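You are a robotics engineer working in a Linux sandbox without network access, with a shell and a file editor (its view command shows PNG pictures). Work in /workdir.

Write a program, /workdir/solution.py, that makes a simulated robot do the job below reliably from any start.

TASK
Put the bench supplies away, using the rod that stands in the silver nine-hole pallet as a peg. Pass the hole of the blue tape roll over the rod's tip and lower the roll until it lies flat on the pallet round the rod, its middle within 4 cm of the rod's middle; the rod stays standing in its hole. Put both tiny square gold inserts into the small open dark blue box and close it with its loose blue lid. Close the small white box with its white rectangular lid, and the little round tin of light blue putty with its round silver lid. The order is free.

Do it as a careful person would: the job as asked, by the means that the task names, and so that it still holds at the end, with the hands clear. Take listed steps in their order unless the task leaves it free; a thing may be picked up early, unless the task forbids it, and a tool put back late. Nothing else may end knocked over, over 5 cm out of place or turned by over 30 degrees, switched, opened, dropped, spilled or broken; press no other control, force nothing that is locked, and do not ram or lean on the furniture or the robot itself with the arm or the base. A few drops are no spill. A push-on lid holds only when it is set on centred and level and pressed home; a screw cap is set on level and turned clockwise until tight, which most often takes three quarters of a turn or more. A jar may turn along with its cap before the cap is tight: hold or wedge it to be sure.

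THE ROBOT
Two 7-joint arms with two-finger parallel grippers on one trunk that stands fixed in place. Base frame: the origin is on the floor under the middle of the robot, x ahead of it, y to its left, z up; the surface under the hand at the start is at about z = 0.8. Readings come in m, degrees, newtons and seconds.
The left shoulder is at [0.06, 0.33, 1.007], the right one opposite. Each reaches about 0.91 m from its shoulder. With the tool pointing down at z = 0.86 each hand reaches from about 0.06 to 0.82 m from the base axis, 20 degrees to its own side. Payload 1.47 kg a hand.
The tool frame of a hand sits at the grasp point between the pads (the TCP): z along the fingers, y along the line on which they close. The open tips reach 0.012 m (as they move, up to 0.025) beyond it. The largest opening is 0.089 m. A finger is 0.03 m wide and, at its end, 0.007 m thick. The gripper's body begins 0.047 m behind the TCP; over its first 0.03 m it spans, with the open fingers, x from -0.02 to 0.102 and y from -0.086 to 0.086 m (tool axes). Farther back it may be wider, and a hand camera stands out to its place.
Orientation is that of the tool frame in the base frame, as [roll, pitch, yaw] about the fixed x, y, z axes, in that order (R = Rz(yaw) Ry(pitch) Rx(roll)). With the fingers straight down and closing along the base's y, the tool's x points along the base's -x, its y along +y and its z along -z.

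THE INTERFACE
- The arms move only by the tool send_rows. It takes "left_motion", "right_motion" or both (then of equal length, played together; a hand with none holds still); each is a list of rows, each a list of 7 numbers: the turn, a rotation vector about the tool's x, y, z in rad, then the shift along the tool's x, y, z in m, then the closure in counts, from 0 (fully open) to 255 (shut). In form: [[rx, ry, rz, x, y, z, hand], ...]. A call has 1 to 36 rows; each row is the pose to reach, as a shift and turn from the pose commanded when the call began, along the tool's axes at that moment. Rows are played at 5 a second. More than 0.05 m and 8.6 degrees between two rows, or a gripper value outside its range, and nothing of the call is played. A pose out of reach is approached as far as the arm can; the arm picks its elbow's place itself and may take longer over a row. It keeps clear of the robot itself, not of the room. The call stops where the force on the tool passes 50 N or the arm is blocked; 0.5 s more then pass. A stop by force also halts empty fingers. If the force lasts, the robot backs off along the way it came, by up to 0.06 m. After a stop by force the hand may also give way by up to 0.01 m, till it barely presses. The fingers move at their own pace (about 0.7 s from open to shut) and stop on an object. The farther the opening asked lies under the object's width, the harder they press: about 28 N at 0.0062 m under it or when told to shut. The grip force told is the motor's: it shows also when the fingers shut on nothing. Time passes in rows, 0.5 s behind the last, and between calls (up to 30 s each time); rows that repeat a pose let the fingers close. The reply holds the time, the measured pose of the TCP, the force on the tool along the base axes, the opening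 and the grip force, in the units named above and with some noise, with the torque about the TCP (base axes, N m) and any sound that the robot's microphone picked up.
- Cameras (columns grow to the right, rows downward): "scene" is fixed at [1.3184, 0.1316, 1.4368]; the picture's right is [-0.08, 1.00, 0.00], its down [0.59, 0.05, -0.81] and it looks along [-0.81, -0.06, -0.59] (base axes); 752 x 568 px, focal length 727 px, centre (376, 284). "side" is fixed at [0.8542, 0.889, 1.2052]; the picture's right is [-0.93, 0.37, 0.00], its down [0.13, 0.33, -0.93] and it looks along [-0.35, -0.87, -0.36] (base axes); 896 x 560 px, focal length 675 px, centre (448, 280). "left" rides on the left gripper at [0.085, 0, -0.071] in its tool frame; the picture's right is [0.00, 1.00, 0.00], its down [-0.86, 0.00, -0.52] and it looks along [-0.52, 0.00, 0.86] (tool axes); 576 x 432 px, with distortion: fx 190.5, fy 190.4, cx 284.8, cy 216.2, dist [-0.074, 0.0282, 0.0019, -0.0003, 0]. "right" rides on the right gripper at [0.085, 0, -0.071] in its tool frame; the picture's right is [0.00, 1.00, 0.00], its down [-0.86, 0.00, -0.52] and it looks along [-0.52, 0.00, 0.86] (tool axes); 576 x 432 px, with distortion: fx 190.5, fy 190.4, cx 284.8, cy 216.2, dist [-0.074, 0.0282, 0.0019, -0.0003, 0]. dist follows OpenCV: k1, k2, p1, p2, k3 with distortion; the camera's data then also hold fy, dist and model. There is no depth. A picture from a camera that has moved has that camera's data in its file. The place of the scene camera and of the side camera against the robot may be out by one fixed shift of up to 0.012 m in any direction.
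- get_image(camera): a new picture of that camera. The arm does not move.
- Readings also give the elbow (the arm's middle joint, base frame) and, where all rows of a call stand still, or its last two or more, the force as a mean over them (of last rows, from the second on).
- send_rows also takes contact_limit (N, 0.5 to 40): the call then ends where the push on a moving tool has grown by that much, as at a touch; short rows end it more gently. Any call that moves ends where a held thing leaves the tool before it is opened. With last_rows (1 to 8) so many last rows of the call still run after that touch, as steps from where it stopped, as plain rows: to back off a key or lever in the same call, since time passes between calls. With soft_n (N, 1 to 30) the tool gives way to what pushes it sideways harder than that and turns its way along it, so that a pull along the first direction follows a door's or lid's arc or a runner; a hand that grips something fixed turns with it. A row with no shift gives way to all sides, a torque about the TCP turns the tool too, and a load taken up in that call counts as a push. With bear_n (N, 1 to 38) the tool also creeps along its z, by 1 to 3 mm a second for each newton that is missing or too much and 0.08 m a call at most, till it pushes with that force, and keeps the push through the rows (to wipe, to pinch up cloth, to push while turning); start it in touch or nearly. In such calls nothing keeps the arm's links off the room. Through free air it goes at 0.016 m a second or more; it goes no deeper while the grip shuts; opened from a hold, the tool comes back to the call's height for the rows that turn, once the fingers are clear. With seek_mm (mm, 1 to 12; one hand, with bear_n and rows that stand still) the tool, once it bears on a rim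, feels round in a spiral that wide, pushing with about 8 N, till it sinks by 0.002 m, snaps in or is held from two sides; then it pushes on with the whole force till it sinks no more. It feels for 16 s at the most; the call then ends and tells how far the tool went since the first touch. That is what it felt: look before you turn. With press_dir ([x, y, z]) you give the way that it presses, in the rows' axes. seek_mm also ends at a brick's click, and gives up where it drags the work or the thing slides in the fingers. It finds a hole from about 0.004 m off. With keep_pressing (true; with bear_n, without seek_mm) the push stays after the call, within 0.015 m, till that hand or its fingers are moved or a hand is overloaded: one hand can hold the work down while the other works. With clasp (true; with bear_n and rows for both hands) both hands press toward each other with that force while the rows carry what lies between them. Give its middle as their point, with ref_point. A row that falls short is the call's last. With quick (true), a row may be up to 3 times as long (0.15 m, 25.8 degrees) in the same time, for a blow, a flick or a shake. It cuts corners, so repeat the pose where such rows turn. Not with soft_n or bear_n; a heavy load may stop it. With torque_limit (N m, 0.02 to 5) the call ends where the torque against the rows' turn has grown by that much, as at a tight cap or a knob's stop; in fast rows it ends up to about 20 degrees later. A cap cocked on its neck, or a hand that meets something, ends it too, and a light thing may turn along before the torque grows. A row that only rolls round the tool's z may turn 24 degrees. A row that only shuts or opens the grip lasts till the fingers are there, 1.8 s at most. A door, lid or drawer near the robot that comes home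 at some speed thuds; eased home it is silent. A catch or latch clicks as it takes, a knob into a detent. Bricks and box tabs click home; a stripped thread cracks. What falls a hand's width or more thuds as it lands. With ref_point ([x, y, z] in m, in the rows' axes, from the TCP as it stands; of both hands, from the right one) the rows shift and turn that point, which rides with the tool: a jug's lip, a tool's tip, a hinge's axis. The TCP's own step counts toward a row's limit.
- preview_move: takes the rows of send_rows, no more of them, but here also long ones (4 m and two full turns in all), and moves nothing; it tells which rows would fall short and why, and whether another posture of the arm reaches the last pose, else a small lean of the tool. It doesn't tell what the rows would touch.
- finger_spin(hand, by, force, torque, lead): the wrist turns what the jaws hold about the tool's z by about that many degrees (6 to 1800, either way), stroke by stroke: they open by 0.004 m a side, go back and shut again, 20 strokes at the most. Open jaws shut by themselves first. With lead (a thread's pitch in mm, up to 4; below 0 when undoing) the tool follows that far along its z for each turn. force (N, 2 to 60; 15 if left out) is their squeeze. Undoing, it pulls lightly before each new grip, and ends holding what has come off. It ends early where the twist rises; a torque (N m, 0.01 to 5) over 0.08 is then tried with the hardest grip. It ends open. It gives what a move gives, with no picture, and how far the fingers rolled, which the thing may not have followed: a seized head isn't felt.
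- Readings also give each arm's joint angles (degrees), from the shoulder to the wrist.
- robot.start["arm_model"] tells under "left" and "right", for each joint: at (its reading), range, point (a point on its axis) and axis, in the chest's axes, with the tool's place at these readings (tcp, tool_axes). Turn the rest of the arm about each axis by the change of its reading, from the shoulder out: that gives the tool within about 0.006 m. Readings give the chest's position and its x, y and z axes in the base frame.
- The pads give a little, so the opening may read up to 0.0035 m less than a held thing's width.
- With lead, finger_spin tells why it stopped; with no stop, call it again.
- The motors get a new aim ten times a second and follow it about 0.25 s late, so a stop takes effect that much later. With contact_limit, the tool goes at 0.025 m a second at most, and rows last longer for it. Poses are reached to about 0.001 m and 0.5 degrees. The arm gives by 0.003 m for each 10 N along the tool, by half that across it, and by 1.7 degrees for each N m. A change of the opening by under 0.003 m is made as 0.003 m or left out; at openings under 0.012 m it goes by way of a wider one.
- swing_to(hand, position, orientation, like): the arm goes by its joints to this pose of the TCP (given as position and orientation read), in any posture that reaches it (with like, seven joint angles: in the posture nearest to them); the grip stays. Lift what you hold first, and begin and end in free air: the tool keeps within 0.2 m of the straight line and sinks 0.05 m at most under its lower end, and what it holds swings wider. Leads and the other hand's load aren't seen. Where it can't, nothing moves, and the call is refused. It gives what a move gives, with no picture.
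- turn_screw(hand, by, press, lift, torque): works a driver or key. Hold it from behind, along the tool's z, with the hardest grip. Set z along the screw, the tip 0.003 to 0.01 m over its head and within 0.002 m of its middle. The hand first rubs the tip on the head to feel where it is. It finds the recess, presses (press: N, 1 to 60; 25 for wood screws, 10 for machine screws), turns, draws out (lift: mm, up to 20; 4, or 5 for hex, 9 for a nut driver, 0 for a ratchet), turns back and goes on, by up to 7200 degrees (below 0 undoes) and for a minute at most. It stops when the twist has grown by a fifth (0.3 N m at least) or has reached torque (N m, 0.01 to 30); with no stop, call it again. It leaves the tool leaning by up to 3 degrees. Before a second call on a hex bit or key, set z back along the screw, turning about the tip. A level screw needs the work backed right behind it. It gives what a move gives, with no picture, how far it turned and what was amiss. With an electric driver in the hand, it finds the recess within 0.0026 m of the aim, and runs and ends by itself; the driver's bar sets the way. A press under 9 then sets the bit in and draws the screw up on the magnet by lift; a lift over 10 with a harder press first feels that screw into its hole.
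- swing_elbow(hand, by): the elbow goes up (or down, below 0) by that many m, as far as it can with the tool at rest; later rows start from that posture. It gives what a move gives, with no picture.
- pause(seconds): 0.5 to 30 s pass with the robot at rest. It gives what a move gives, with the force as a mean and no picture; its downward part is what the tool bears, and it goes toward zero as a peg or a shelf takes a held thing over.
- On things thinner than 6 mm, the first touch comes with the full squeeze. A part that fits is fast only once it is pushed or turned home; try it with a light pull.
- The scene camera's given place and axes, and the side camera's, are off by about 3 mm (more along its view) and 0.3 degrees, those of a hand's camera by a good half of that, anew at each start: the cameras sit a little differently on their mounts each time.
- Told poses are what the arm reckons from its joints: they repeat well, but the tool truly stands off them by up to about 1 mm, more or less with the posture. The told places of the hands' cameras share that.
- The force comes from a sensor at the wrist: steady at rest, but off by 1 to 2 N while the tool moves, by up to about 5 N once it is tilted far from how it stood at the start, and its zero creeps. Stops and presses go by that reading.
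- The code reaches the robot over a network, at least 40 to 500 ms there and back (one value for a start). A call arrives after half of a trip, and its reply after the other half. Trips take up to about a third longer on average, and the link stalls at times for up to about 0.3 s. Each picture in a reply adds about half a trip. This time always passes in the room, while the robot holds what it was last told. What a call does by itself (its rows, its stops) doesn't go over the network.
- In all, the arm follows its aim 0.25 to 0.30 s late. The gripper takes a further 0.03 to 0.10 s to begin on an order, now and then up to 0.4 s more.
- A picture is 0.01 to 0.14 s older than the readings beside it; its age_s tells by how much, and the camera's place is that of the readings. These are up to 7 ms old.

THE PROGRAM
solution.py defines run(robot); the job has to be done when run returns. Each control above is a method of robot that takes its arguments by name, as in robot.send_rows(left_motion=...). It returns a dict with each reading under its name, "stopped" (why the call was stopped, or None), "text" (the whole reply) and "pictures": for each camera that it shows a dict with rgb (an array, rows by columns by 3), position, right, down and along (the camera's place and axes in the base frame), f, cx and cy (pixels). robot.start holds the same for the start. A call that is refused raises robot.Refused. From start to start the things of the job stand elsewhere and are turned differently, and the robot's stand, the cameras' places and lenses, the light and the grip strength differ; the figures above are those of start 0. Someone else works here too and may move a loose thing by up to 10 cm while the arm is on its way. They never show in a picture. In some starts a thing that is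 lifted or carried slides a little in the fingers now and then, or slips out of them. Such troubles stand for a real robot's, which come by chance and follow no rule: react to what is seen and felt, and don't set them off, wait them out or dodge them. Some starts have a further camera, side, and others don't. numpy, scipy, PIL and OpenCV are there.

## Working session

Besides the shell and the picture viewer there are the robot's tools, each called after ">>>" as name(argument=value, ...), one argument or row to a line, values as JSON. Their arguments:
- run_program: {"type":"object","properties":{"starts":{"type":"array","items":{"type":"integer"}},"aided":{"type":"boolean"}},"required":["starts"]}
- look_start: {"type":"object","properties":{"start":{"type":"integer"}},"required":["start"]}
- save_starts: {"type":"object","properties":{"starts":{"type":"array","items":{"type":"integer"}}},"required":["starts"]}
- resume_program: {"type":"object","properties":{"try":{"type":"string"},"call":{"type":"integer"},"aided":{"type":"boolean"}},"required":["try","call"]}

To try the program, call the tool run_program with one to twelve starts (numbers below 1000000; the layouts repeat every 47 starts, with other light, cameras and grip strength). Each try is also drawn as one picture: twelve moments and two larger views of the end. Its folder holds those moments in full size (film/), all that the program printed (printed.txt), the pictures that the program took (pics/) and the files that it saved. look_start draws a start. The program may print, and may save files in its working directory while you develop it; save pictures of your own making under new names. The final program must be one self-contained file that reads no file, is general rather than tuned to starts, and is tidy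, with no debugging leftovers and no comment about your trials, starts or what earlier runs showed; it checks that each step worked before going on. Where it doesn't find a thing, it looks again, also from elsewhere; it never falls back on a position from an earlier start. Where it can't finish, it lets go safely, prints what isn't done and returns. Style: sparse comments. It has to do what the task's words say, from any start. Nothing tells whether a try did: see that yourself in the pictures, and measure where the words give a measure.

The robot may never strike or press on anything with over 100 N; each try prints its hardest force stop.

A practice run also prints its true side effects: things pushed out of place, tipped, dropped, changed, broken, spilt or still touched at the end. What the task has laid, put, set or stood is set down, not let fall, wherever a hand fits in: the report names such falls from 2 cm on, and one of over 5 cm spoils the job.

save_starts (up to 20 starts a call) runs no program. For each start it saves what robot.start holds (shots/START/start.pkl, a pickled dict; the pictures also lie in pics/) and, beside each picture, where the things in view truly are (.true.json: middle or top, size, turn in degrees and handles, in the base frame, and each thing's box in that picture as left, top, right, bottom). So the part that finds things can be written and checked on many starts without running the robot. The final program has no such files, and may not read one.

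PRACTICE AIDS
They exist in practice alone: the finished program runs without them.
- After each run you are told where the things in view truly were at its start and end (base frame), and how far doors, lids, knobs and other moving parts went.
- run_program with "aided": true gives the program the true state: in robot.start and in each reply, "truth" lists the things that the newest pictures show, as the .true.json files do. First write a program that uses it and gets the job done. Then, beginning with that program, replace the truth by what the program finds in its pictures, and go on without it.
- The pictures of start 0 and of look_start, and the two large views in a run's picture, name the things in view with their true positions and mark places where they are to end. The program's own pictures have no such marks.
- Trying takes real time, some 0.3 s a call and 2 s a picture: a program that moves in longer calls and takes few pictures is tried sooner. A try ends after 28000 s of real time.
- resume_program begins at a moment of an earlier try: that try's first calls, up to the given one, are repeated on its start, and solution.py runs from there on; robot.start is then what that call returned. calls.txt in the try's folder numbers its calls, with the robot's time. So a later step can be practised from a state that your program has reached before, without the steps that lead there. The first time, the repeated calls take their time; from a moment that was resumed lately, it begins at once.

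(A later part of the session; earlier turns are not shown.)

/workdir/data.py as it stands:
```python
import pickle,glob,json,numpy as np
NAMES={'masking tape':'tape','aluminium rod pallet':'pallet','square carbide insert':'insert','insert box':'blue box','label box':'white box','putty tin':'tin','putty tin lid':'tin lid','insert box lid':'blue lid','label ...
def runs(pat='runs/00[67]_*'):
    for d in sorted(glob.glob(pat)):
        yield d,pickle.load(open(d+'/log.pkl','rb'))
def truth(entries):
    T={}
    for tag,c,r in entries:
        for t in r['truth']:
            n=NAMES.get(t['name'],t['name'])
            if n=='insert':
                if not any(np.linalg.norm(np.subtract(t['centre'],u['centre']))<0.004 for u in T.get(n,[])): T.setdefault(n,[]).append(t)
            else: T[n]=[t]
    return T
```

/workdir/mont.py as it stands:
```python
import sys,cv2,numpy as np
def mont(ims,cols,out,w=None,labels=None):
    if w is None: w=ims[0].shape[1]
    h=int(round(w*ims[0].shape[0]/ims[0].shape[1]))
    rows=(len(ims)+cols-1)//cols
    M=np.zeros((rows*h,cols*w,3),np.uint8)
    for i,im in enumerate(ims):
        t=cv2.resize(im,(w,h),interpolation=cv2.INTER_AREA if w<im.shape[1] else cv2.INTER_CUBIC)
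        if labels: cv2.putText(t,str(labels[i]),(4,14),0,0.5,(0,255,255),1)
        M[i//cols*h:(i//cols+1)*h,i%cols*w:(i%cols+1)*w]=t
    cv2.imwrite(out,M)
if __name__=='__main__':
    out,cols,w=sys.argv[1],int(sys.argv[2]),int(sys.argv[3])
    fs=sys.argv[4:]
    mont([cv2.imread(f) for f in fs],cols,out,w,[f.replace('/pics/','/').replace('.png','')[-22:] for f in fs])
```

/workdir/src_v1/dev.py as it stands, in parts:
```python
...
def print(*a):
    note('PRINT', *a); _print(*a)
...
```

>>> run_program(
  starts=[10,47,48,49,50,51,52,53],
  aided=true,
)

```text
start 10: the program ran to its end; ended at 327 s after 212 calls; force stops 0; side effects: none; picture: runs/021_start10/film.png
truly, at the start (base frame, m): masking tape middle [0.515, -0.443, 0.812], turned 25.0 degrees; aluminium rod pallet middle [0.245, -0.64, 0.833], turned -15.0 degrees; square carbide insert middle [0.759, -0.474, 0.802], turned -149.0 degrees; insert box middle [0.564, -0.269, 0.823], turned 63.0 degrees; square carbide insert middle [0.612, -0.38, 0.802], turned 125.0 degrees; label box middle [0.677, -0.366, 0.822], turned 48.0 degrees; putty tin middle [0.441, -0.359, 0.806], turned -94.0 degrees; insert box lid middle [0.528, -0.136, 0.806], turned 135.0 degrees; felt oiling block middle [0.629, -0.064, 0.812], turned 150.0 degrees; putty tin lid middle [0.344, -0.32, 0.803], turned 135.0 degrees; label box lid middle [0.436, -0.228, 0.806], turned 135.0 degrees; rubber stamp middle [0.742, 0.035, 0.839], turned -145.0 degrees; carbide rod blank middle [0.198, -0.67, 0.894], turned -15.0 degrees
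truly, at the end (base frame, m): masking tape middle [0.205, -0.658, 0.877], turned -57.0 degrees; aluminium rod pallet middle [0.245, -0.64, 0.833], turned -15.0 degrees; square carbide insert middle [0.567, -0.263, 0.809], turned 153.0 degrees; insert box middle [0.565, -0.268, 0.823], turned 63.0 degrees; square carbide insert middle [0.565, -0.269, 0.804], turned 95.0 degrees; label box middle [0.679, -0.366, 0.822], turned 48.0 degrees; putty tin middle [0.443, -0.359, 0.806], turned -94.0 degrees; putty tin lid middle [0.443, -0.359, 0.81], turned 135.0 degrees; insert box lid middle [0.565, -0.268, 0.843], turned 63.0 degrees; label box lid middle [0.679, -0.366, 0.84], turned 48.0 degrees
second insert: it slipped from the fingers
tape roll: it slipped from the fingers
All is put away.

start 47: the program ran to its end; ended at 293 s after 177 calls; force stops 0; side effects: none; picture: runs/021_start47/film.png
truly, at the start (base frame, m): masking tape middle [0.782, -0.158, 0.812], turned -160.0 degrees; aluminium rod pallet middle [0.551, -0.108, 0.833], turned 166.0 degrees; square carbide insert middle [0.691, 0.277, 0.802], turned 114.0 degrees; insert box middle [0.628, 0.28, 0.823], turned 75.0 degrees; square carbide insert middle [0.825, 0.373, 0.802], turned -95.0 degrees; label box middle [0.602, 0.212, 0.822], turned 94.0 degrees; putty tin middle [0.545, 0.116, 0.806], turned 30.0 degrees; felt oiling block middle [0.49, 0.5, 0.812], turned -165.0 degrees; insert box lid middle [0.47, 0.333, 0.806], turned 180.0 degrees; carbide rod blank middle [0.597, -0.076, 0.894], turned 166.0 degrees; rubber stamp middle [0.5, 0.65, 0.839], turned -100.0 degrees; label box lid middle [0.47, 0.203, 0.806], turned 180.0 degrees; bench brush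 middle [0.717, 0.597, 0.822], turned -160.0 degrees; putty tin lid middle [0.47, 0.073, 0.803], turned 180.0 degrees; ruby tipped master pin middle [0.48, -0.38, 0.852], turned 180.0 degrees
truly, at the end (base frame, m): masking tape middle [0.585, -0.074, 0.877], turned -159.0 degrees; aluminium rod pallet middle [0.551, -0.108, 0.833], turned 166.0 degrees; square carbide insert middle [0.701, 0.347, 0.804], turned 104.0 degrees; insert box middle [0.702, 0.347, 0.823], turned 74.0 degrees; square carbide insert middle [0.691, 0.346, 0.807], turned -77.0 degrees; label box middle [0.603, 0.211, 0.822], turned 94.0 degrees; putty tin middle [0.547, 0.115, 0.806], turned 33.0 degrees; ruby tipped master pin middle [0.48, -0.38, 0.852], turned 180.0 degrees; machine hatch door middle [0.49, -0.546, 1.366], slid to 0.0 (shut 0.0, open 0.37); master pin stand middle [0.48, -0.38, 0.82], turned 180.0 degrees; label box lid middle [0.603, 0.211, 0.84], turned -86.0 degrees; felt oiling block middle [0.49, 0.5, 0.812], turned -165.0 degrees; measuring spindle middle [0.45, -0.72, 1.124], turned to 0.0 degrees (shut 0.0, open 360.0); carbide rod blank middle [0.597, -0.076, 0.894], turned 166.0 degrees; insert box lid middle [0.702, 0.347, 0.843], turned -106.0 degrees; putty tin lid middle [0.547, 0.115, 0.81], turned -156.0 degrees
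truly, parts that move: machine hatch door slides from 0 (shut) to 370 (open) mm: 0 at the start, 0 to 0 on the way, 0 at the end; measuring spindle turns from 0 (shut) to 360 (open) degrees: 0 at the start, 0 to 0 on the way, 0 at the end; station power selector turns from 0 (shut) to 60 (open) degrees: 60 at the start, 60 to 60 on the way, 60 at the end; reset button slides from 0 (shut) to 4 (open) mm: -0 at the start, -0 to -0 on the way, -0 at the end; demagnetiser lid turns from 0 (shut) to 105 (open) degrees: -0 at the start, -0 to -0 on the way, -0 at the end
All is put away.

start 48: the program ran to its end; ended at 406 s after 214 calls; force stops 0; side effects: none; picture: runs/021_start48/film.png
truly, at the start (base frame, m): masking tape middle [0.679, 0.055, 0.812], turned -129.0 degrees; aluminium rod pallet middle [0.432, -0.284, 0.833], turned -155.0 degrees; square carbide insert middle [0.732, 0.274, 0.802], turned -29.0 degrees; insert box middle [0.496, 0.148, 0.823], turned 17.0 degrees; square carbide insert middle [0.547, 0.108, 0.802], turned 123.0 degrees; label box middle [0.675, 0.173, 0.822], turned -107.0 degrees; putty tin middle [0.511, -0.079, 0.806], turned 80.0 degrees; carbide rod blank middle [0.448, -0.23, 0.894], turned -155.0 degrees; insert box lid middle [0.42, 0.296, 0.806], turned 180.0 degrees; label box lid middle [0.42, 0.166, 0.806], turned 180.0 degrees; felt oiling block middle [0.44, 0.45, 0.812], turned -165.0 degrees; putty tin lid middle [0.42, 0.036, 0.803], turned 180.0 degrees; rubber stamp middle [0.45, 0.6, 0.839], turned -100.0 degrees; ruby tipped master pin middle [0.43, -0.43, 0.852], turned 180.0 degrees; master pin stand middle [0.43, -0.43, 0.82], turned 180.0 degrees
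truly, at the end (base frame, m): masking tape middle [0.436, -0.238, 0.877], turned -130.0 degrees; aluminium rod pallet middle [0.432, -0.284, 0.833], turned -155.0 degrees; square carbide insert middle [0.486, 0.161, 0.807], turned -163.0 degrees; insert box middle [0.484, 0.145, 0.823], turned 17.0 degrees; square carbide insert middle [0.473, 0.158, 0.804], turned 16.0 degrees; label box middle [0.676, 0.173, 0.822], turned -107.0 degrees; putty tin middle [0.513, -0.078, 0.806], turned 79.0 degrees; carbide rod blank middle [0.448, -0.23, 0.894], turned -155.0 degrees; ruby tipped master pin middle [0.43, -0.43, 0.852], turned 180.0 degrees; master pin stand middle [0.43, -0.43, 0.82], turned 180.0 degrees; machine hatch door middle [0.44, -0.596, 1.366], slid to 0.0 (shut 0.0, open 0.37); felt oiling block middle [0.44, 0.45, 0.812], turned -165.0 degrees; insert box lid middle [0.484, 0.145, 0.843], turned -163.0 degrees; rubber stamp middle [0.45, 0.6, 0.839], turned -100.0 degrees; label box lid middle [0.676, 0.173, 0.84], turned -107.0 degrees; putty tin lid middle [0.513, -0.078, 0.81], turned 156.0 degrees
truly, parts that move: machine hatch door slides from 0 (shut) to 370 (open) mm: 0 at the start, 0 to 0 on the way, 0 at the end; chuck jaw slides from 0 (shut) to 3 (open) mm: -0 at the start, -0 to -0 on the way, -0 at the end; demagnetiser lid turns from 0 (shut) to 105 (open) degrees: -0 at the start, -0 to -0 on the way, -0 at the end
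All is put away.

start 49: the program ran to its end; ended at 326 s after 187 calls; force stops 0; side effects: none; picture: runs/021_start49/film.png
truly, at the start (base frame, m): masking tape middle [0.757, 0.09, 0.812], turned 16.0 degrees; aluminium rod pallet middle [0.766, -0.182, 0.833], turned -173.0 degrees; square carbide insert middle [0.77, 0.235, 0.802], turned 97.0 degrees; insert box middle [0.634, 0.088, 0.823], turned -67.0 degrees; square carbide insert middle [0.674, -0.035, 0.802], turned 23.0 degrees; label box middle [0.603, -0.038, 0.822], turned -149.0 degrees; putty tin middle [0.58, -0.228, 0.806], turned -163.0 degrees; putty tin lid middle [0.47, 0.0, 0.803], turned 180.0 degrees; label box lid middle [0.47, 0.13, 0.806], turned 180.0 degrees; insert box lid middle [0.47, 0.26, 0.806], turned 180.0 degrees; ruby tipped master pin middle [0.48, -0.43, 0.852], turned 180.0 degrees; master pin stand middle [0.48, -0.43, 0.82], turned 180.0 degrees
truly, at the end (base frame, m): masking tape middle [0.791, -0.146, 0.877], turned 15.0 degrees; aluminium rod pallet middle [0.766, -0.182, 0.833], turned -173.0 degrees; square carbide insert middle [0.642, 0.087, 0.807], turned 90.0 degrees; insert box middle [0.636, 0.087, 0.823], turned -68.0 degrees; square carbide insert middle [0.631, 0.08, 0.804], turned -160.0 degrees; label box middle [0.604, -0.041, 0.822], turned -150.0 degrees; putty tin middle [0.582, -0.227, 0.806], turned -161.0 degrees; ruby tipped master pin middle [0.48, -0.43, 0.852], turned 180.0 degrees; master pin stand middle [0.48, -0.43, 0.82], turned 180.0 degrees; machine hatch door middle [0.49, -0.596, 1.366], slid to 0.0 (shut 0.0, open 0.37); felt oiling block middle [0.49, 0.45, 0.812], turned -165.0 degrees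; putty tin lid middle [0.582, -0.227, 0.81], turned 156.0 degrees; insert box lid middle [0.636, 0.087, 0.843], turned 112.0 degrees; measuring spindle middle [0.45, -0.77, 1.124], turned to 0.0 degrees (shut 0.0, open 360.0)
truly, parts that move: machine hatch door slides from 0 (shut) to 370 (open) mm: 0 at the start, 0 to 0 on the way, 0 at the end; measuring spindle turns from 0 (shut) to 360 (open) degrees: 0 at the start, 0 to 0 on the way, 0 at the end; demagnetiser lid turns from 0 (shut) to 105 (open) degrees: -0 at the start, -0 to -0 on the way, -0 at the end
All is put away.

start 50: the program ran to its end; ended at 283 s after 171 calls; force stops 0; side effects: none; picture: runs/021_start50/film.png
truly, at the start (base frame, m): masking tape middle [0.661, 0.157, 0.812], turned -117.0 degrees; aluminium rod pallet middle [0.483, -0.135, 0.833], turned -78.0 degrees; square carbide insert middle [0.576, 0.364, 0.802], turned -94.0 degrees; insert box middle [0.469, 0.395, 0.823], turned -103.0 degrees; square carbide insert middle [0.697, 0.327, 0.802], turned 122.0 degrees; label box middle [0.431, 0.333, 0.822], turned 68.0 degrees; putty tin middle [0.618, 0.027, 0.806], turned -4.0 degrees; machine hatch door middle [0.39, -0.546, 1.366], slid to 0.0 (shut 0.0, open 0.37); felt oiling block middle [0.39, 0.5, 0.812], turned -165.0 degrees; chuck jaw middle [0.35, -0.707, 1.145], slid to -0.0 (shut 0.0, open 0.003); insert box lid middle [0.37, 0.427, 0.806], turned 180.0 degrees; measuring spindle middle [0.35, -0.72, 1.124], turned to 0.0 degrees (shut 0.0, open 360.0); rubber stamp middle [0.4, 0.65, 0.839], turned -100.0 degrees; ruby tipped master pin middle [0.38, -0.38, 0.852], turned 180.0 degrees; master pin stand middle [0.38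, -0.38, 0.82], turned 180.0 degrees; bench brush middle [0.617, 0.597, 0.822], turned -160.0 degrees
truly, at the end (base frame, m): masking tape middle [0.43, -0.125, 0.877], turned -98.0 degrees; aluminium rod pallet middle [0.483, -0.135, 0.833], turned -78.0 degrees; square carbide insert middle [0.454, 0.391, 0.808], turned -106.0 degrees; insert box middle [0.47, 0.394, 0.823], turned -102.0 degrees; square carbide insert middle [0.467, 0.391, 0.804], turned 103.0 degrees; label box middle [0.432, 0.33, 0.822], turned 68.0 degrees; putty tin middle [0.619, 0.026, 0.806], turned -4.0 degrees; label box lid middle [0.432, 0.33, 0.84], turned -112.0 degrees; ruby tipped master pin middle [0.38, -0.38, 0.852], turned 180.0 degrees; insert box lid middle [0.47, 0.394, 0.843], turned -102.0 degrees; machine hatch door middle [0.39, -0.546, 1.366], slid to 0.0 (shut 0.0, open 0.37); master pin stand middle [0.38, -0.38, 0.82], turned 180.0 degrees; carbide rod blank middle [0.434, -0.107, 0.894], turned -78.0 degrees; felt oiling block middle [0.39, 0.5, 0.812], turned -165.0 degrees; chuck jaw middle [0.35, -0.707, 1.145], slid to -0.0 (shut 0.0, open 0.003); measuring spindle middle [0.35, -0.72, 1.124], turned to 0.0 degrees (shut 0.0, open 360.0)
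truly, parts that move: machine hatch door slides from 0 (shut) to 370 (open) mm: 0 at the start, 0 to 0 on the way, 0 at the end; chuck jaw slides from 0 (shut) to 3 (open) mm: -0 at the start, -0 to -0 on the way, -0 at the end; measuring spindle turns from 0 (shut) to 360 (open) degrees: 0 at the start, 0 to 0 on the way, 0 at the end; demagnetiser lid turns from 0 (shut) to 105 (open) degrees: -0 at the start, -0 to -0 on the way, -0 at the end; station power selector turns from 0 (shut) to 60 (open) degrees: 60 at the start, 60 to 60 on the way, 60 at the end; reset button slides from 0 (shut) to 4 (open) mm: -0 at the start, -0 to -0 on the way, -0 at the end; demag button slides from 0 (shut) to 4 (open) mm: -0 at the start, -0 to -0 on the way, -0 at the end
All is put away.

start 51: the program ran to its end; ended at 793 s after 430 calls; force stops 1, the hardest at 61 N; side effects: none; picture: runs/021_start51/film.png
truly, at the start (base frame, m): masking tape middle [0.756, -0.19, 0.812], turned 75.0 degrees; aluminium rod pallet middle [0.584, -0.435, 0.833], turned -178.0 degrees; square carbide insert middle [0.765, 0.128, 0.802], turned -61.0 degrees; insert box middle [0.587, 0.286, 0.823], turned 67.0 degrees; square carbide insert middle [0.734, 0.277, 0.802], turned -113.0 degrees; label box middle [0.565, 0.201, 0.822], turned -172.0 degrees; putty tin middle [0.623, 0.065, 0.806], turned 93.0 degrees; ruby tipped master pin middle [0.43, -0.43, 0.852], turned -180.0 degrees; chuck jaw middle [0.4, -0.757, 1.145], slid to -0.0 (shut 0.0, open 0.003); insert box lid middle [0.42, 0.245, 0.806], turned -180.0 degrees; measuring spindle middle [0.4, -0.77, 1.124], turned to 0.0 degrees (shut 0.0, open 360.0); master pin stand middle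 [0.43, -0.43, 0.82], turned -180.0 degrees; machine hatch door middle [0.44, -0.595, 1.366], slid to 0.0 (shut 0.0, open 0.37); label box lid middle [0.42, 0.115, 0.806], turned -180.0 degrees; felt oiling block middle [0.44, 0.45, 0.812], turned -165.0 degrees; carbide rod blank middle [0.62, -0.392, 0.894], turned -178.0 degrees
truly, at the end (base frame, m): masking tape middle [0.572, -0.474, 0.877], turned 33.0 degrees; aluminium rod pallet middle [0.588, -0.445, 0.833], turned 177.0 degrees; insert box middle [0.584, 0.285, 0.823], turned 67.0 degrees; label box middle [0.566, 0.201, 0.822], turned -173.0 degrees; putty tin middle [0.626, 0.064, 0.806], turned 94.0 degrees; ruby tipped master pin middle [0.43, -0.43, 0.852], turned -180.0 degrees; carbide rod blank middle [0.628, -0.405, 0.894], turned 166.0 degrees; master pin stand middle [0.43, -0.43, 0.82], turned -180.0 degrees; insert box lid middle [0.584, 0.285, 0.843], turned -113.0 degrees; felt oiling block middle [0.44, 0.45, 0.812], turned -165.0 degrees; machine hatch door middle [0.439, -0.595, 1.366], slid to 0.0005 (shut 0.0, open 0.37); label box lid middle [0.566, 0.201, 0.84], turned -173.0 degrees; rubber stamp middle [0.45, 0.6, 0.839], turned -100.0 degrees; chuck jaw middle [0.4, -0.757, 1.145], slid to -0.0 (shut 0.0, open 0.003); bench brush middle [0.667, 0.547, 0.822], turned -160.0 degrees; measuring spindle middle [0.4, -0.77, 1.124], turned to 0.0 degrees (shut 0.0, open 360.0)
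truly, parts that move: chuck jaw slides from 0 (shut) to 3 (open) mm: -0 at the start, -0 to -0 on the way, -0 at the end; measuring spindle turns from 0 (shut) to 360 (open) degrees: 0 at the start, 0 to 0 on the way, 0 at the end; machine hatch door slides from 0 (shut) to 370 (open) mm: 0 at the start, 0 to 0.8 on the way, 0.5 at the end; demagnetiser lid turns from 0 (shut) to 105 (open) degrees: -0 at the start, -0 to -0 on the way, -0 at the end; ink pad lid turns from 0 (shut) to 180 (open) degrees: 180 at the start, 180 to 180 on the way, 180 at the end; flat digital scale tare button slides from 0 (shut) to 2 (open) mm: -0 at the start, -0 to -0 on the way, -0 at the end; demag button slides from 0 (shut) to 4 (open) mm: -0 at the start, -0 to -0 on the way, -0 at the end; blow button slides from 0 (shut) to 4 (open) mm: -0 at the start, -0 to -0 on the way, -0 at the end
tape roll: this hold does not get at the pallet
tape roll: the pallet is not to be seen
tape roll: the pallet was not found
All is put away.

start 52: the program ran to its end; ended at 327 s after 182 calls; force stops 0; side effects: none; picture: runs/021_start52/film.png
truly, at the start (base frame, m): masking tape middle [0.753, -0.134, 0.812], turned 111.0 degrees; aluminium rod pallet middle [0.567, -0.152, 0.833], turned 15.0 degrees; square carbide insert middle [0.58, 0.188, 0.802], turned 73.0 degrees; insert box middle [0.516, 0.192, 0.823], turned -9.0 degrees; square carbide insert middle [0.568, 0.225, 0.802], turned -24.0 degrees; label box middle [0.696, 0.297, 0.822], turned 170.0 degrees; putty tin middle [0.513, 0.016, 0.806], turned -168.0 degrees; machine hatch door middle [0.44, -0.596, 1.366], slid to 0.0 (shut 0.0, open 0.37); felt oiling block middle [0.44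, 0.45, 0.812], turned -165.0 degrees; insert box lid middle [0.42, 0.331, 0.806], turned 180.0 degrees; ruby tipped master pin middle [0.43, -0.43, 0.852], turned 180.0 degrees; rubber stamp middle [0.45, 0.6, 0.839], turned -100.0 degrees; master pin stand middle [0.43, -0.43, 0.82], turned 180.0 degrees; label box lid middle [0.42, 0.201, 0.806], turned 180.0 degrees; bench brush middle [0.667, 0.547, 0.822], turned -160.0 degrees; carbide rod blank middle [0.542, -0.202, 0.894], turned 15.0 degrees
truly, at the end (base frame, m): masking tape middle [0.531, -0.188, 0.877], turned 92.0 degrees; aluminium rod pallet middle [0.567, -0.152, 0.833], turned 15.0 degrees; square carbide insert middle [0.507, 0.196, 0.804], turned 80.0 degrees; insert box middle [0.513, 0.191, 0.823], turned -10.0 degrees; square carbide insert middle [0.519, 0.193, 0.804], turned 170.0 degrees; label box middle [0.698, 0.302, 0.822], turned 170.0 degrees; putty tin middle [0.515, 0.015, 0.806], turned -165.0 degrees; carbide rod blank middle [0.542, -0.202, 0.894], turned 15.0 degrees; ruby tipped master pin middle [0.43, -0.43, 0.852], turned 180.0 degrees; master pin stand middle [0.43, -0.43, 0.82], turned 180.0 degrees; insert box lid middle [0.513, 0.191, 0.843], turned 170.0 degrees; machine hatch door middle [0.44, -0.596, 1.366], slid to 0.0 (shut 0.0, open 0.37); felt oiling block middle [0.44, 0.45, 0.812], turned -165.0 degrees; label box lid middle [0.698, 0.302, 0.84], turned 170.0 degrees; rubber stamp middle [0.45, 0.6, 0.839], turned -100.0 degrees
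truly, parts that move: machine hatch door slides from 0 (shut) to 370 (open) mm: 0 at the start, 0 to 0 on the way, 0 at the end; demagnetiser lid turns from 0 (shut) to 105 (open) degrees: -0 at the start, -0 to -0 on the way, -0 at the end
All is put away.

start 53: the program ran to its end; ended at 322 s after 176 calls; force stops 0; side effects: none; picture: runs/021_start53/film.png
truly, at the start (base frame, m): masking tape middle [0.675, -0.289, 0.812], turned -80.0 degrees; aluminium rod pallet middle [0.486, -0.206, 0.833], turned -165.0 degrees; square carbide insert middle [0.794, 0.061, 0.802], turned 38.0 degrees; insert box middle [0.635, 0.107, 0.823], turned 115.0 degrees; square carbide insert middle [0.769, 0.122, 0.802], turned -8.0 degrees; label box middle [0.696, 0.179, 0.822], turned -157.0 degrees; putty tin middle [0.801, -0.008, 0.806], turned -59.0 degrees; carbide rod blank middle [0.511, -0.156, 0.894], turned -165.0 degrees; insert box lid middle [0.47, 0.218, 0.806], turned 180.0 degrees; label box lid middle [0.47, 0.088, 0.806], turned 180.0 degrees; putty tin lid middle [0.47, -0.042, 0.803], turned 180.0 degrees; felt oiling block middle [0.49, 0.45, 0.812], turned -165.0 degrees; ruby tipped master pin middle [0.48, -0.43, 0.852], turned 180.0 degrees; master pin stand middle [0.48, -0.43, 0.82], turned 180.0 degrees
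truly, at the end (base frame, m): masking tape middle [0.496, -0.162, 0.877], turned -41.0 degrees; aluminium rod pallet middle [0.486, -0.206, 0.833], turned -165.0 degrees; square carbide insert middle [0.636, 0.113, 0.809], turned 25.0 degrees; insert box middle [0.636, 0.106, 0.823], turned 115.0 degrees; square carbide insert middle [0.64, 0.107, 0.804], turned -49.0 degrees; label box middle [0.695, 0.181, 0.822], turned -157.0 degrees; putty tin middle [0.802, -0.009, 0.806], turned -58.0 degrees; carbide rod blank middle [0.511, -0.156, 0.894], turned -165.0 degrees; ruby tipped master pin middle [0.48, -0.43, 0.852], turned 180.0 degrees; master pin stand middle [0.48, -0.43, 0.82], turned 180.0 degrees; machine hatch door middle [0.49, -0.596, 1.366], slid to 0.0 (shut 0.0, open 0.37); felt oiling block middle [0.49, 0.45, 0.812], turned -165.0 degrees; rubber stamp middle [0.5, 0.6, 0.839], turned -100.0 degrees; insert box lid middle [0.636, 0.106, 0.843], turned 115.0 degrees; label box lid middle [0.695, 0.181, 0.84], turned -157.0 degrees; measuring spindle middle [0.45, -0.77, 1.124], turned to 0.0 degrees (shut 0.0, open 360.0)
truly, parts that move: machine hatch door slides from 0 (shut) to 370 (open) mm: 0 at the start, 0 to 0 on the way, 0 at the end; measuring spindle turns from 0 (shut) to 360 (open) degrees: 0 at the start, 0 to 0 on the way, 0 at the end
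All is put away.
```

```bash
cd /workdir && python3 sq.py 021; grep survey runs/021_start51/notes.txt | head -1 | cut -c1-260; sed -n '/DONE blue/,$p' runs/021_start51/notes.txt | grep -v elbow | cut -c1-220 | head -70
```

```text
start10 <white> s <tin> <first> 107:slip refit <second> refit <blue> 174:slip <tape> end 212 326.5s elbow -.3870
start47 <white> <tin> 95:moved blue box .0993 <first> refit <second> <blue> refit <tape> end 177 292.7s elbow -.3329
start48 <white> <tin> refit <first> <second> refit s s s s <blue> <tape> end 214 406.3s elbow -.3379
start49 s <white> s <tin> <first> refit <second> s <blue> <tape> end 187 326.4s elbow -.4171
start50 s <white> <tin> <first> <second> <blue> <tape> end 171 282.6s elbow -.3320
start51 1:>> swing_to {} N (the readings are from after the stop) {'stopped (right hand)': 'the forc 41:MISSING at first pallet s <white> <tin> <first> refit refit <second> s <blue> 228:moved pallet .0931 230: this hold does not get at pallet 268:unseen pallet 280: pallet is not to be seen 326:MISSING at first pallet 350: pallet was not found 387:MISSING at first pallet <tape> end 430 793.1s elbow -.3440
start52 s <white> <tin> refit <first> <second> s s <blue> <tape> end 182 326.4s elbow -.3560
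start53 s <white> s <tin> <first> <second> <blue> 151:moved tape roll .0548 <tape> end 176 321.7s elbow -.3819
 67 135.7 survey tape roll 1.00 1mm; white box 0.95 1mm; blue box 0.92 1mm; putty tin 1.00 1mm; white lid 1.00 1mm; blue lid 1.00 1mm; tin lid 0.82 1mm; first insert 1.00 1mm; second insert 1.00 1mm MISSING
177 327.3 DONE blue lid
213 380.1 survey tape roll 0.98 1mm; white lid 1.00 2mm; tin lid 0.63 0mm; blue lid 0.98 3mm; pallet 0.60 1118mm; rod 0.00 1026mm MISSING
217 395.4 grasp tape roll left [.7652 -.1465 .8322 -20.0 52.0] .0208 [-.0111 .0455 .0178]
221 400.9    close .9830 [.0001 .0002 -.0013] False
222 404.5    touch .0006
224 408.0    gap .0221 mount [.0010 .0009 -.0001 .0018 -.0010 -.0000]
228 419.5 moved pallet .0931
230 421.5 PRINT tape roll: this hold does not get at the pallet
230 421.5 set down tape roll [.7379 -.0698 .8349 -33.9 51.8] -3.4
251 462.9 refound tape roll [.7175 -.1129 .8125] 0 .9749
257 480.3 grasp tape roll left [.7410 -.0748 .8322 -40.0 52.0] .0208 [-.0111 .0455 .0178]
261 486.0    close .9761 [.0001 .0004 -.0013] False
262 489.7    touch .0006
264 492.6    gap .0221 mount [.0010 .0009 -.0001 .0018 -.0010 -.0000]
268 502.8 unseen pallet
280 523.1 PRINT tape roll: the pallet is not to be seen
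280 523.1 set down tape roll [.7366 -.0715 .8361 -34.1 51.6] -3.4
282 535.8 set down tape roll [.7348 -.0308 .8361 -31.6 51.6] -3.5
284 541.0 set down tape roll [.6979 -.0721 .8361 -35.7 51.6] -3.5
326 603.0 MISSING at first pallet
350 652.2 survey white lid 1.00 2mm; tin lid 0.84 2mm; blue lid 0.97 3mm; tape roll 0.95 1mm MISSING
350 652.2 PRINT tape roll: the pallet was not found
387 708.6 MISSING at first pallet
392 730.0 survey white lid 1.00 1mm; tin lid 0.84 2mm; blue lid 1.00 2mm; tape roll 1.00 1mm; pallet 0.48 3mm; rod 0.00 91mm MISSING
404 746.4 refound tape roll [.6792 -.1149 .8125] 0 .9598
407 753.3 grasp tape roll right [.6595 -.0728 .8339 20.0 24.0] .0208 [-.0043 .0455 .0216]
411 758.9    close .9663 [-.0001 .0003 .0008] False
412 762.3    touch .0010
414 766.6    gap .0211 mount [.0001 -.0024 -.0003 -.0009 .0024 -.0004]
420 774.9 place pallet [.5817 -.4295 .8995 -20.0 23.7] held [-.0016 .0438 .0234] .8222
420 774.9    err load [.0016 .0013 .0004] box [-.0021 .0002 -.0005] tilt 1 .9629
423 783.8 tape -.0005 pallet .7052
428 789.4 DONE tape roll
430 793.1 PRINT All is put away.
```

View /workdir/runs/021_start51/film.png

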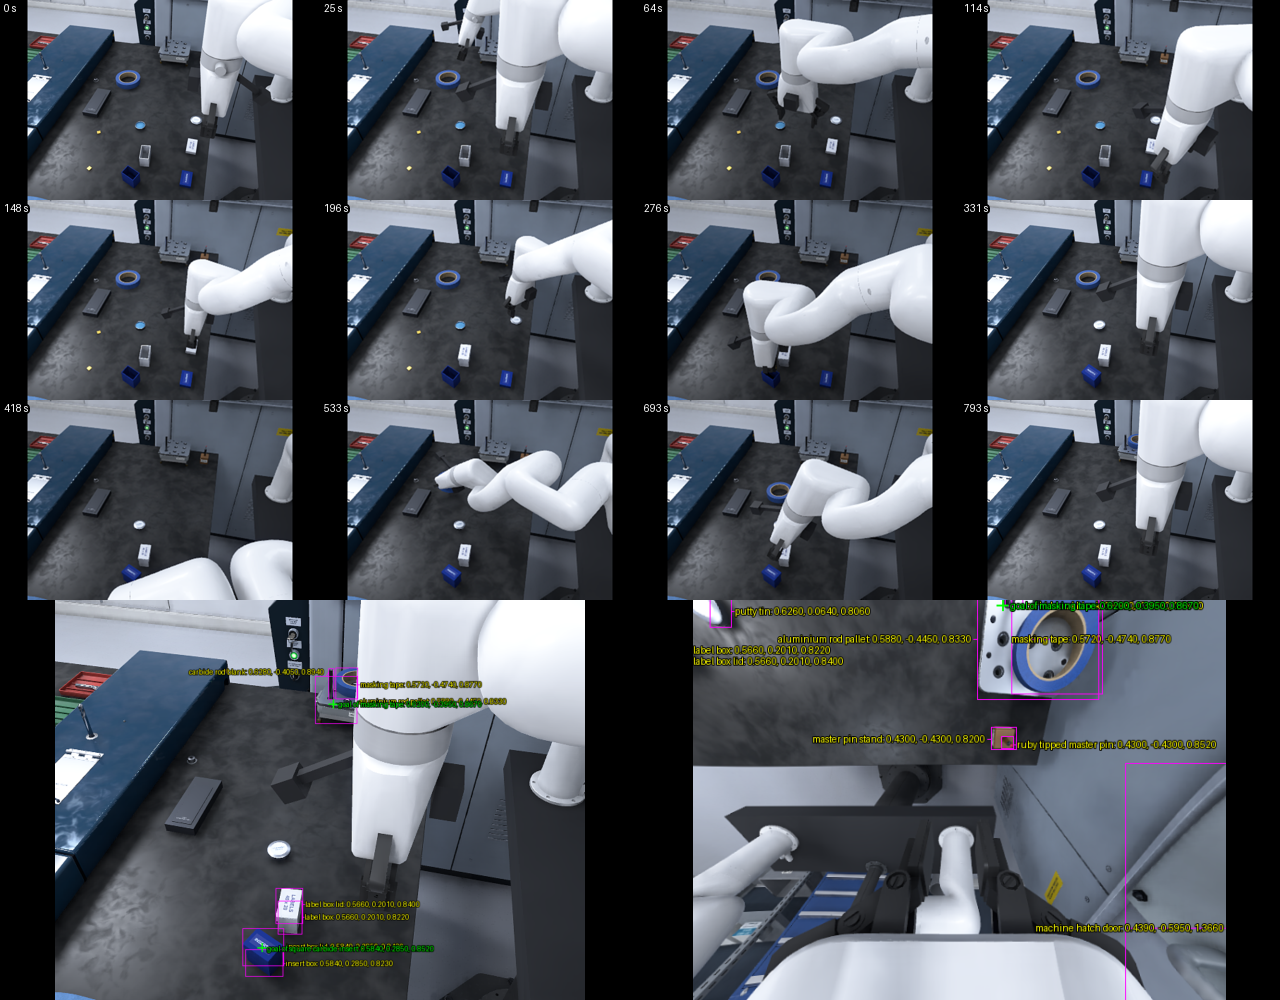

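```bash
cd /workdir && head -8 runs/021_start51/notes.txt | cut -c1-300; python3 - <<'E'
from rt import *
d='runs/021_start51'
A=pickle.load(open(d+'/all.pkl','rb'))
for n,r in A[:5]:
    for s in('right','left'):
        if n==0 or s=='right': print(n,s,r[s+'_position'],r[s+'_orientation'],r[s+'_joint angles'],r[s+'_elbow'],r[s+'_wrist_force'])
print()
for k in sorted(map(int,os.listdir('shots'))):
    r=pickle.load(open(f'shots/{k}/start.pkl','rb'))
    print(k,np.array(r['right_position'])*100,np.round(r['right_orientation']),np.round(r['right_joint angles']).astype(int),np.round(r['left_joint angles']).astype(int))
E
python3 rt.py 021_start51 0 36
```

```text
  1   2.1   >> swing_to {} N (the readings are from after the stop) {'stopped (right hand)': 'the force on the tool passed its limit at 61 N (the readings are from after the stop); the commanded pose is now the measured one'}
 41  64.3 MISSING at first pallet
 67 135.7 survey tape roll 1.00 1mm; white box 0.95 1mm; blue box 0.92 1mm; putty tin 1.00 1mm; white lid 1.00 1mm; blue lid 1.00 1mm; tin lid 0.82 1mm; first insert 1.00 1mm; second insert 1.00 1mm MISSING
 72 146.6 grasp white lid left [.4198 .1141 .8238 .0004 .0000] .0570 [.0000 -.0000 .0178]
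 76 151.7    close 1.000 [.0000 .0000 -.0001] False
 77 155.1    touch .0006
 79 158.2    gap .0569 mount [.0003 .0011 -.0026 .0003 -.0041 .0003]
 82 162.0 place white box [.5654 .2010 .8682 8.0 .0679] held [-.0004 .0008 .0182] 1.000
0 right [0.3093, -0.4851, 1.0986] [180.0, 0.0, -180.0] [-57.2, -37.6, 16.8, 126.5, 10.1, 89.8, 136.2] [-0.0021, -0.205, 1.2697] [0.0, 0.0, 0.0]
0 left [0.3875, 0.2534, 1.106] [-179.9, 0.0, -179.9] [40.2, -29.1, -19.6, 119.5, -9.3, 88.2, -156.8] [-0.004, 0.407, 1.2869] [0.0, 0.0, 0.0]
1 right [0.3416, -0.4424, 1.1149] [-178.1, 1.3, -122.9] [-39.7, -35.7, 11.3, 124.0, 7.8, 89.2, 92.5] [-0.033, -0.24, 1.275] [3.4, 4.9, -0.3]
2 right [0.3411, -0.4422, 1.1146] [-178.3, 1.1, -122.7] [-39.7, -35.5, 11.4, 123.9, 7.6, 89.4, 92.4] [-0.0321, -0.2401, 1.275] [2.0, 5.3, -0.6]
5 right [0.3411, -0.4422, 1.1146] [-178.3, 1.1, -122.7] [-39.7, -35.5, 11.4, 123.9, 7.6, 89.4, 92.4] [-0.0321, -0.2401, 1.275] [1.8, 5.1, -0.6]
7 right [0.3411, -0.4422, 1.1146] [-178.3, 1.1, -122.6] [-39.7, -35.5, 11.4, 123.9, 7.6, 89.4, 92.4] [-0.0321, -0.2401, 1.275] [2.1, 5.2, -0.7]

0 [ 46.3  -0.5 107.1] [-180.    0. -180.] [  28    8   12   90   -2   82 -140] [  81  -61  -38  123  -34  108 -132]
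1 [ 38.5  -7.  110.3] [-180.   -0.  180.] [  38  -12    0  107    0   85 -141] [  76  -33  -42  115  -22   91 -141]
2 [ 37.3 -11.9 109.3] [-180.    0.  180.] [  56  -20  -18  116   -6   84 -140] [  78  -36  -44  122  -25   86 -139]
3 [ 44.7 -43.2 116.8] [-180.    0.  180.] [-56 -15  33  96   8  96 158] [-67 -30  26 108  13  99 137]
4 [ 45.9  -5.6 111.6] [180.   0. 180.] [  29    2    5   90    0   88 -145] [  83  -42  -46  121  -29   90 -135]
5 [ 31.9 -46.9 117.3] [180.   0. 180.] [-57 -34  17 111  10 101 140] [-65  -9  47 107   6  79 160]
6 [ 36.3 -14.5 113.9] [ 180.    0. -180.] [  57  -24  -19  110   -8   92 -141] [  62  -25  -23  107   -9   96 -139]
7 [ 31.4 -47.8 116.4] [ 180.    0. -180.] [-50 -33  12 113   7  99 141] [  64  -46  -35  125  -25   95 -144]
8 [ 31.6 -47.4 120.7] [180.   0. 180.] [-15 -29  -9 103  -4 105 156] [  68  -39  -36  117  -22   96 -144]
9 [ 46.2  -2.5 110.3] [-180.    0.  180.] [  27    6   11   88   -1   86 -142] [-65 -28  46 113  20  88 157]
10 [ 37.  -39.6 111.8] [ 180.    0. -180.] [-55 -36  28 119  16  93 150] [  28    9   13   91   -2   80 -139]
11 [ 37.  -12.8 114. ] [180.  -0. 180.] [  56  -20  -18  108   -6   92 -141] [  79  -43  -30  113  -21  105 -130]
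12 [ 38.9  -4.4 110. ] [-180.    0.  180.] [  35   -8    5  104    1   84 -140] [  60  -39  -23  119  -14   97 -139]
13 [ 37.4 -11.6 108.6] [-180.    0.  180.] [  56  -20  -18  116   -6   83 -140] [  76  -30  -32  112  -16   94 -134]
14 [ 38.2  -8.9 114.2] [-180.    0.  180.] [  42  -13   -5  102   -1   91 -142] [-85 -27  59 111  23  84 149]
15 [ 37.4 -11.7 114.2] [-180.   -0.  180.] [  55  -18  -17  106   -5   92 -141] [  64  -32  -24  116  -13   94 -138]
16 [ 46.2  -4.6 110.4] [180.   0. 180.] [  29    3    7   91    0   86 -144] [-34 -27  20 123   9  83 163]
17 [ 36.7 -13.6 111.1] [ 180.    0. -180.] [  58  -23  -20  115   -8   88 -140] [  82  -47  -44  122  -31   94 -134]
18 [ 43.3 -16.3 106.3] [180.   0. 180.] [  83  -23  -49  115  -17   81 -140] [  38  -18  -14  120   -4   78 -155]
19 [ 38.8  -5.4 112.8] [-180.    0.  180.] [  36   -8    4  100    1   89 -140] [  56  -42  -30  119  -20   98 -150]
20 [ 31.4 -47.8 117.2] [180.   0. 180.] [-19 -32  -7 112  -4 100 154] [  81  -47  -46  109  -33  105 -144]
21 [ 38.   -9.4 116.8] [-180.    0.  180.] [  47  -13   -8   97   -2   96 -142] [  63  -40  -24  116  -15  102 -138]
22 [ 39.   -4.  106.5] [-180.    0. -180.] [  37   -8    4  110    0   78 -139] [-62 -22  44 115  15  81 158]
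23 [ 40.  -54.2 116.6] [180.   0. 180.] [-58 -13  22  97   5  95 144] [  67  -37  -26  114  -16  100 -136]
24 [ 37.7 -10.5 113.8] [180.   0. 180.] [  50  -16  -12  105   -3   91 -142] [  58  -38  -32  123  -19   91 -148]
25 [ 39.   -3.5 106.9] [180.   0. 180.] [  36   -7    5  108    1   79 -139] [-66 -29  36 121  17  84 144]
26 [ 29.8 -50.2 111.6] [-180.    0.  180.] [-55 -36  12 123   7  92 136] [  72  -26  -42  120  -17   81 -143]
27 [ 39.   -3.7 107.8] [180.   0. 180.] [  38   -7    3  107    0   81 -139] [  61  -49  -30  117  -23  107 -147]
28 [ 46.2   2.7 107. ] [180.   0. 180.] [  35   12    7   85   -2   83 -137] [-40 -22  21 122   8  80 158]
29 [ 36.2 -14.9 115.1] [180.   0. 180.] [  57  -24  -19  108   -8   94 -141] [  64  -36  -24  117  -14   96 -138]
30 [ 41.2 -43.6 113.2] [-180.    0. -180.] [-55 -24  29 110  11  92 152] [  41   -1    4   91    0   90 -135]
```

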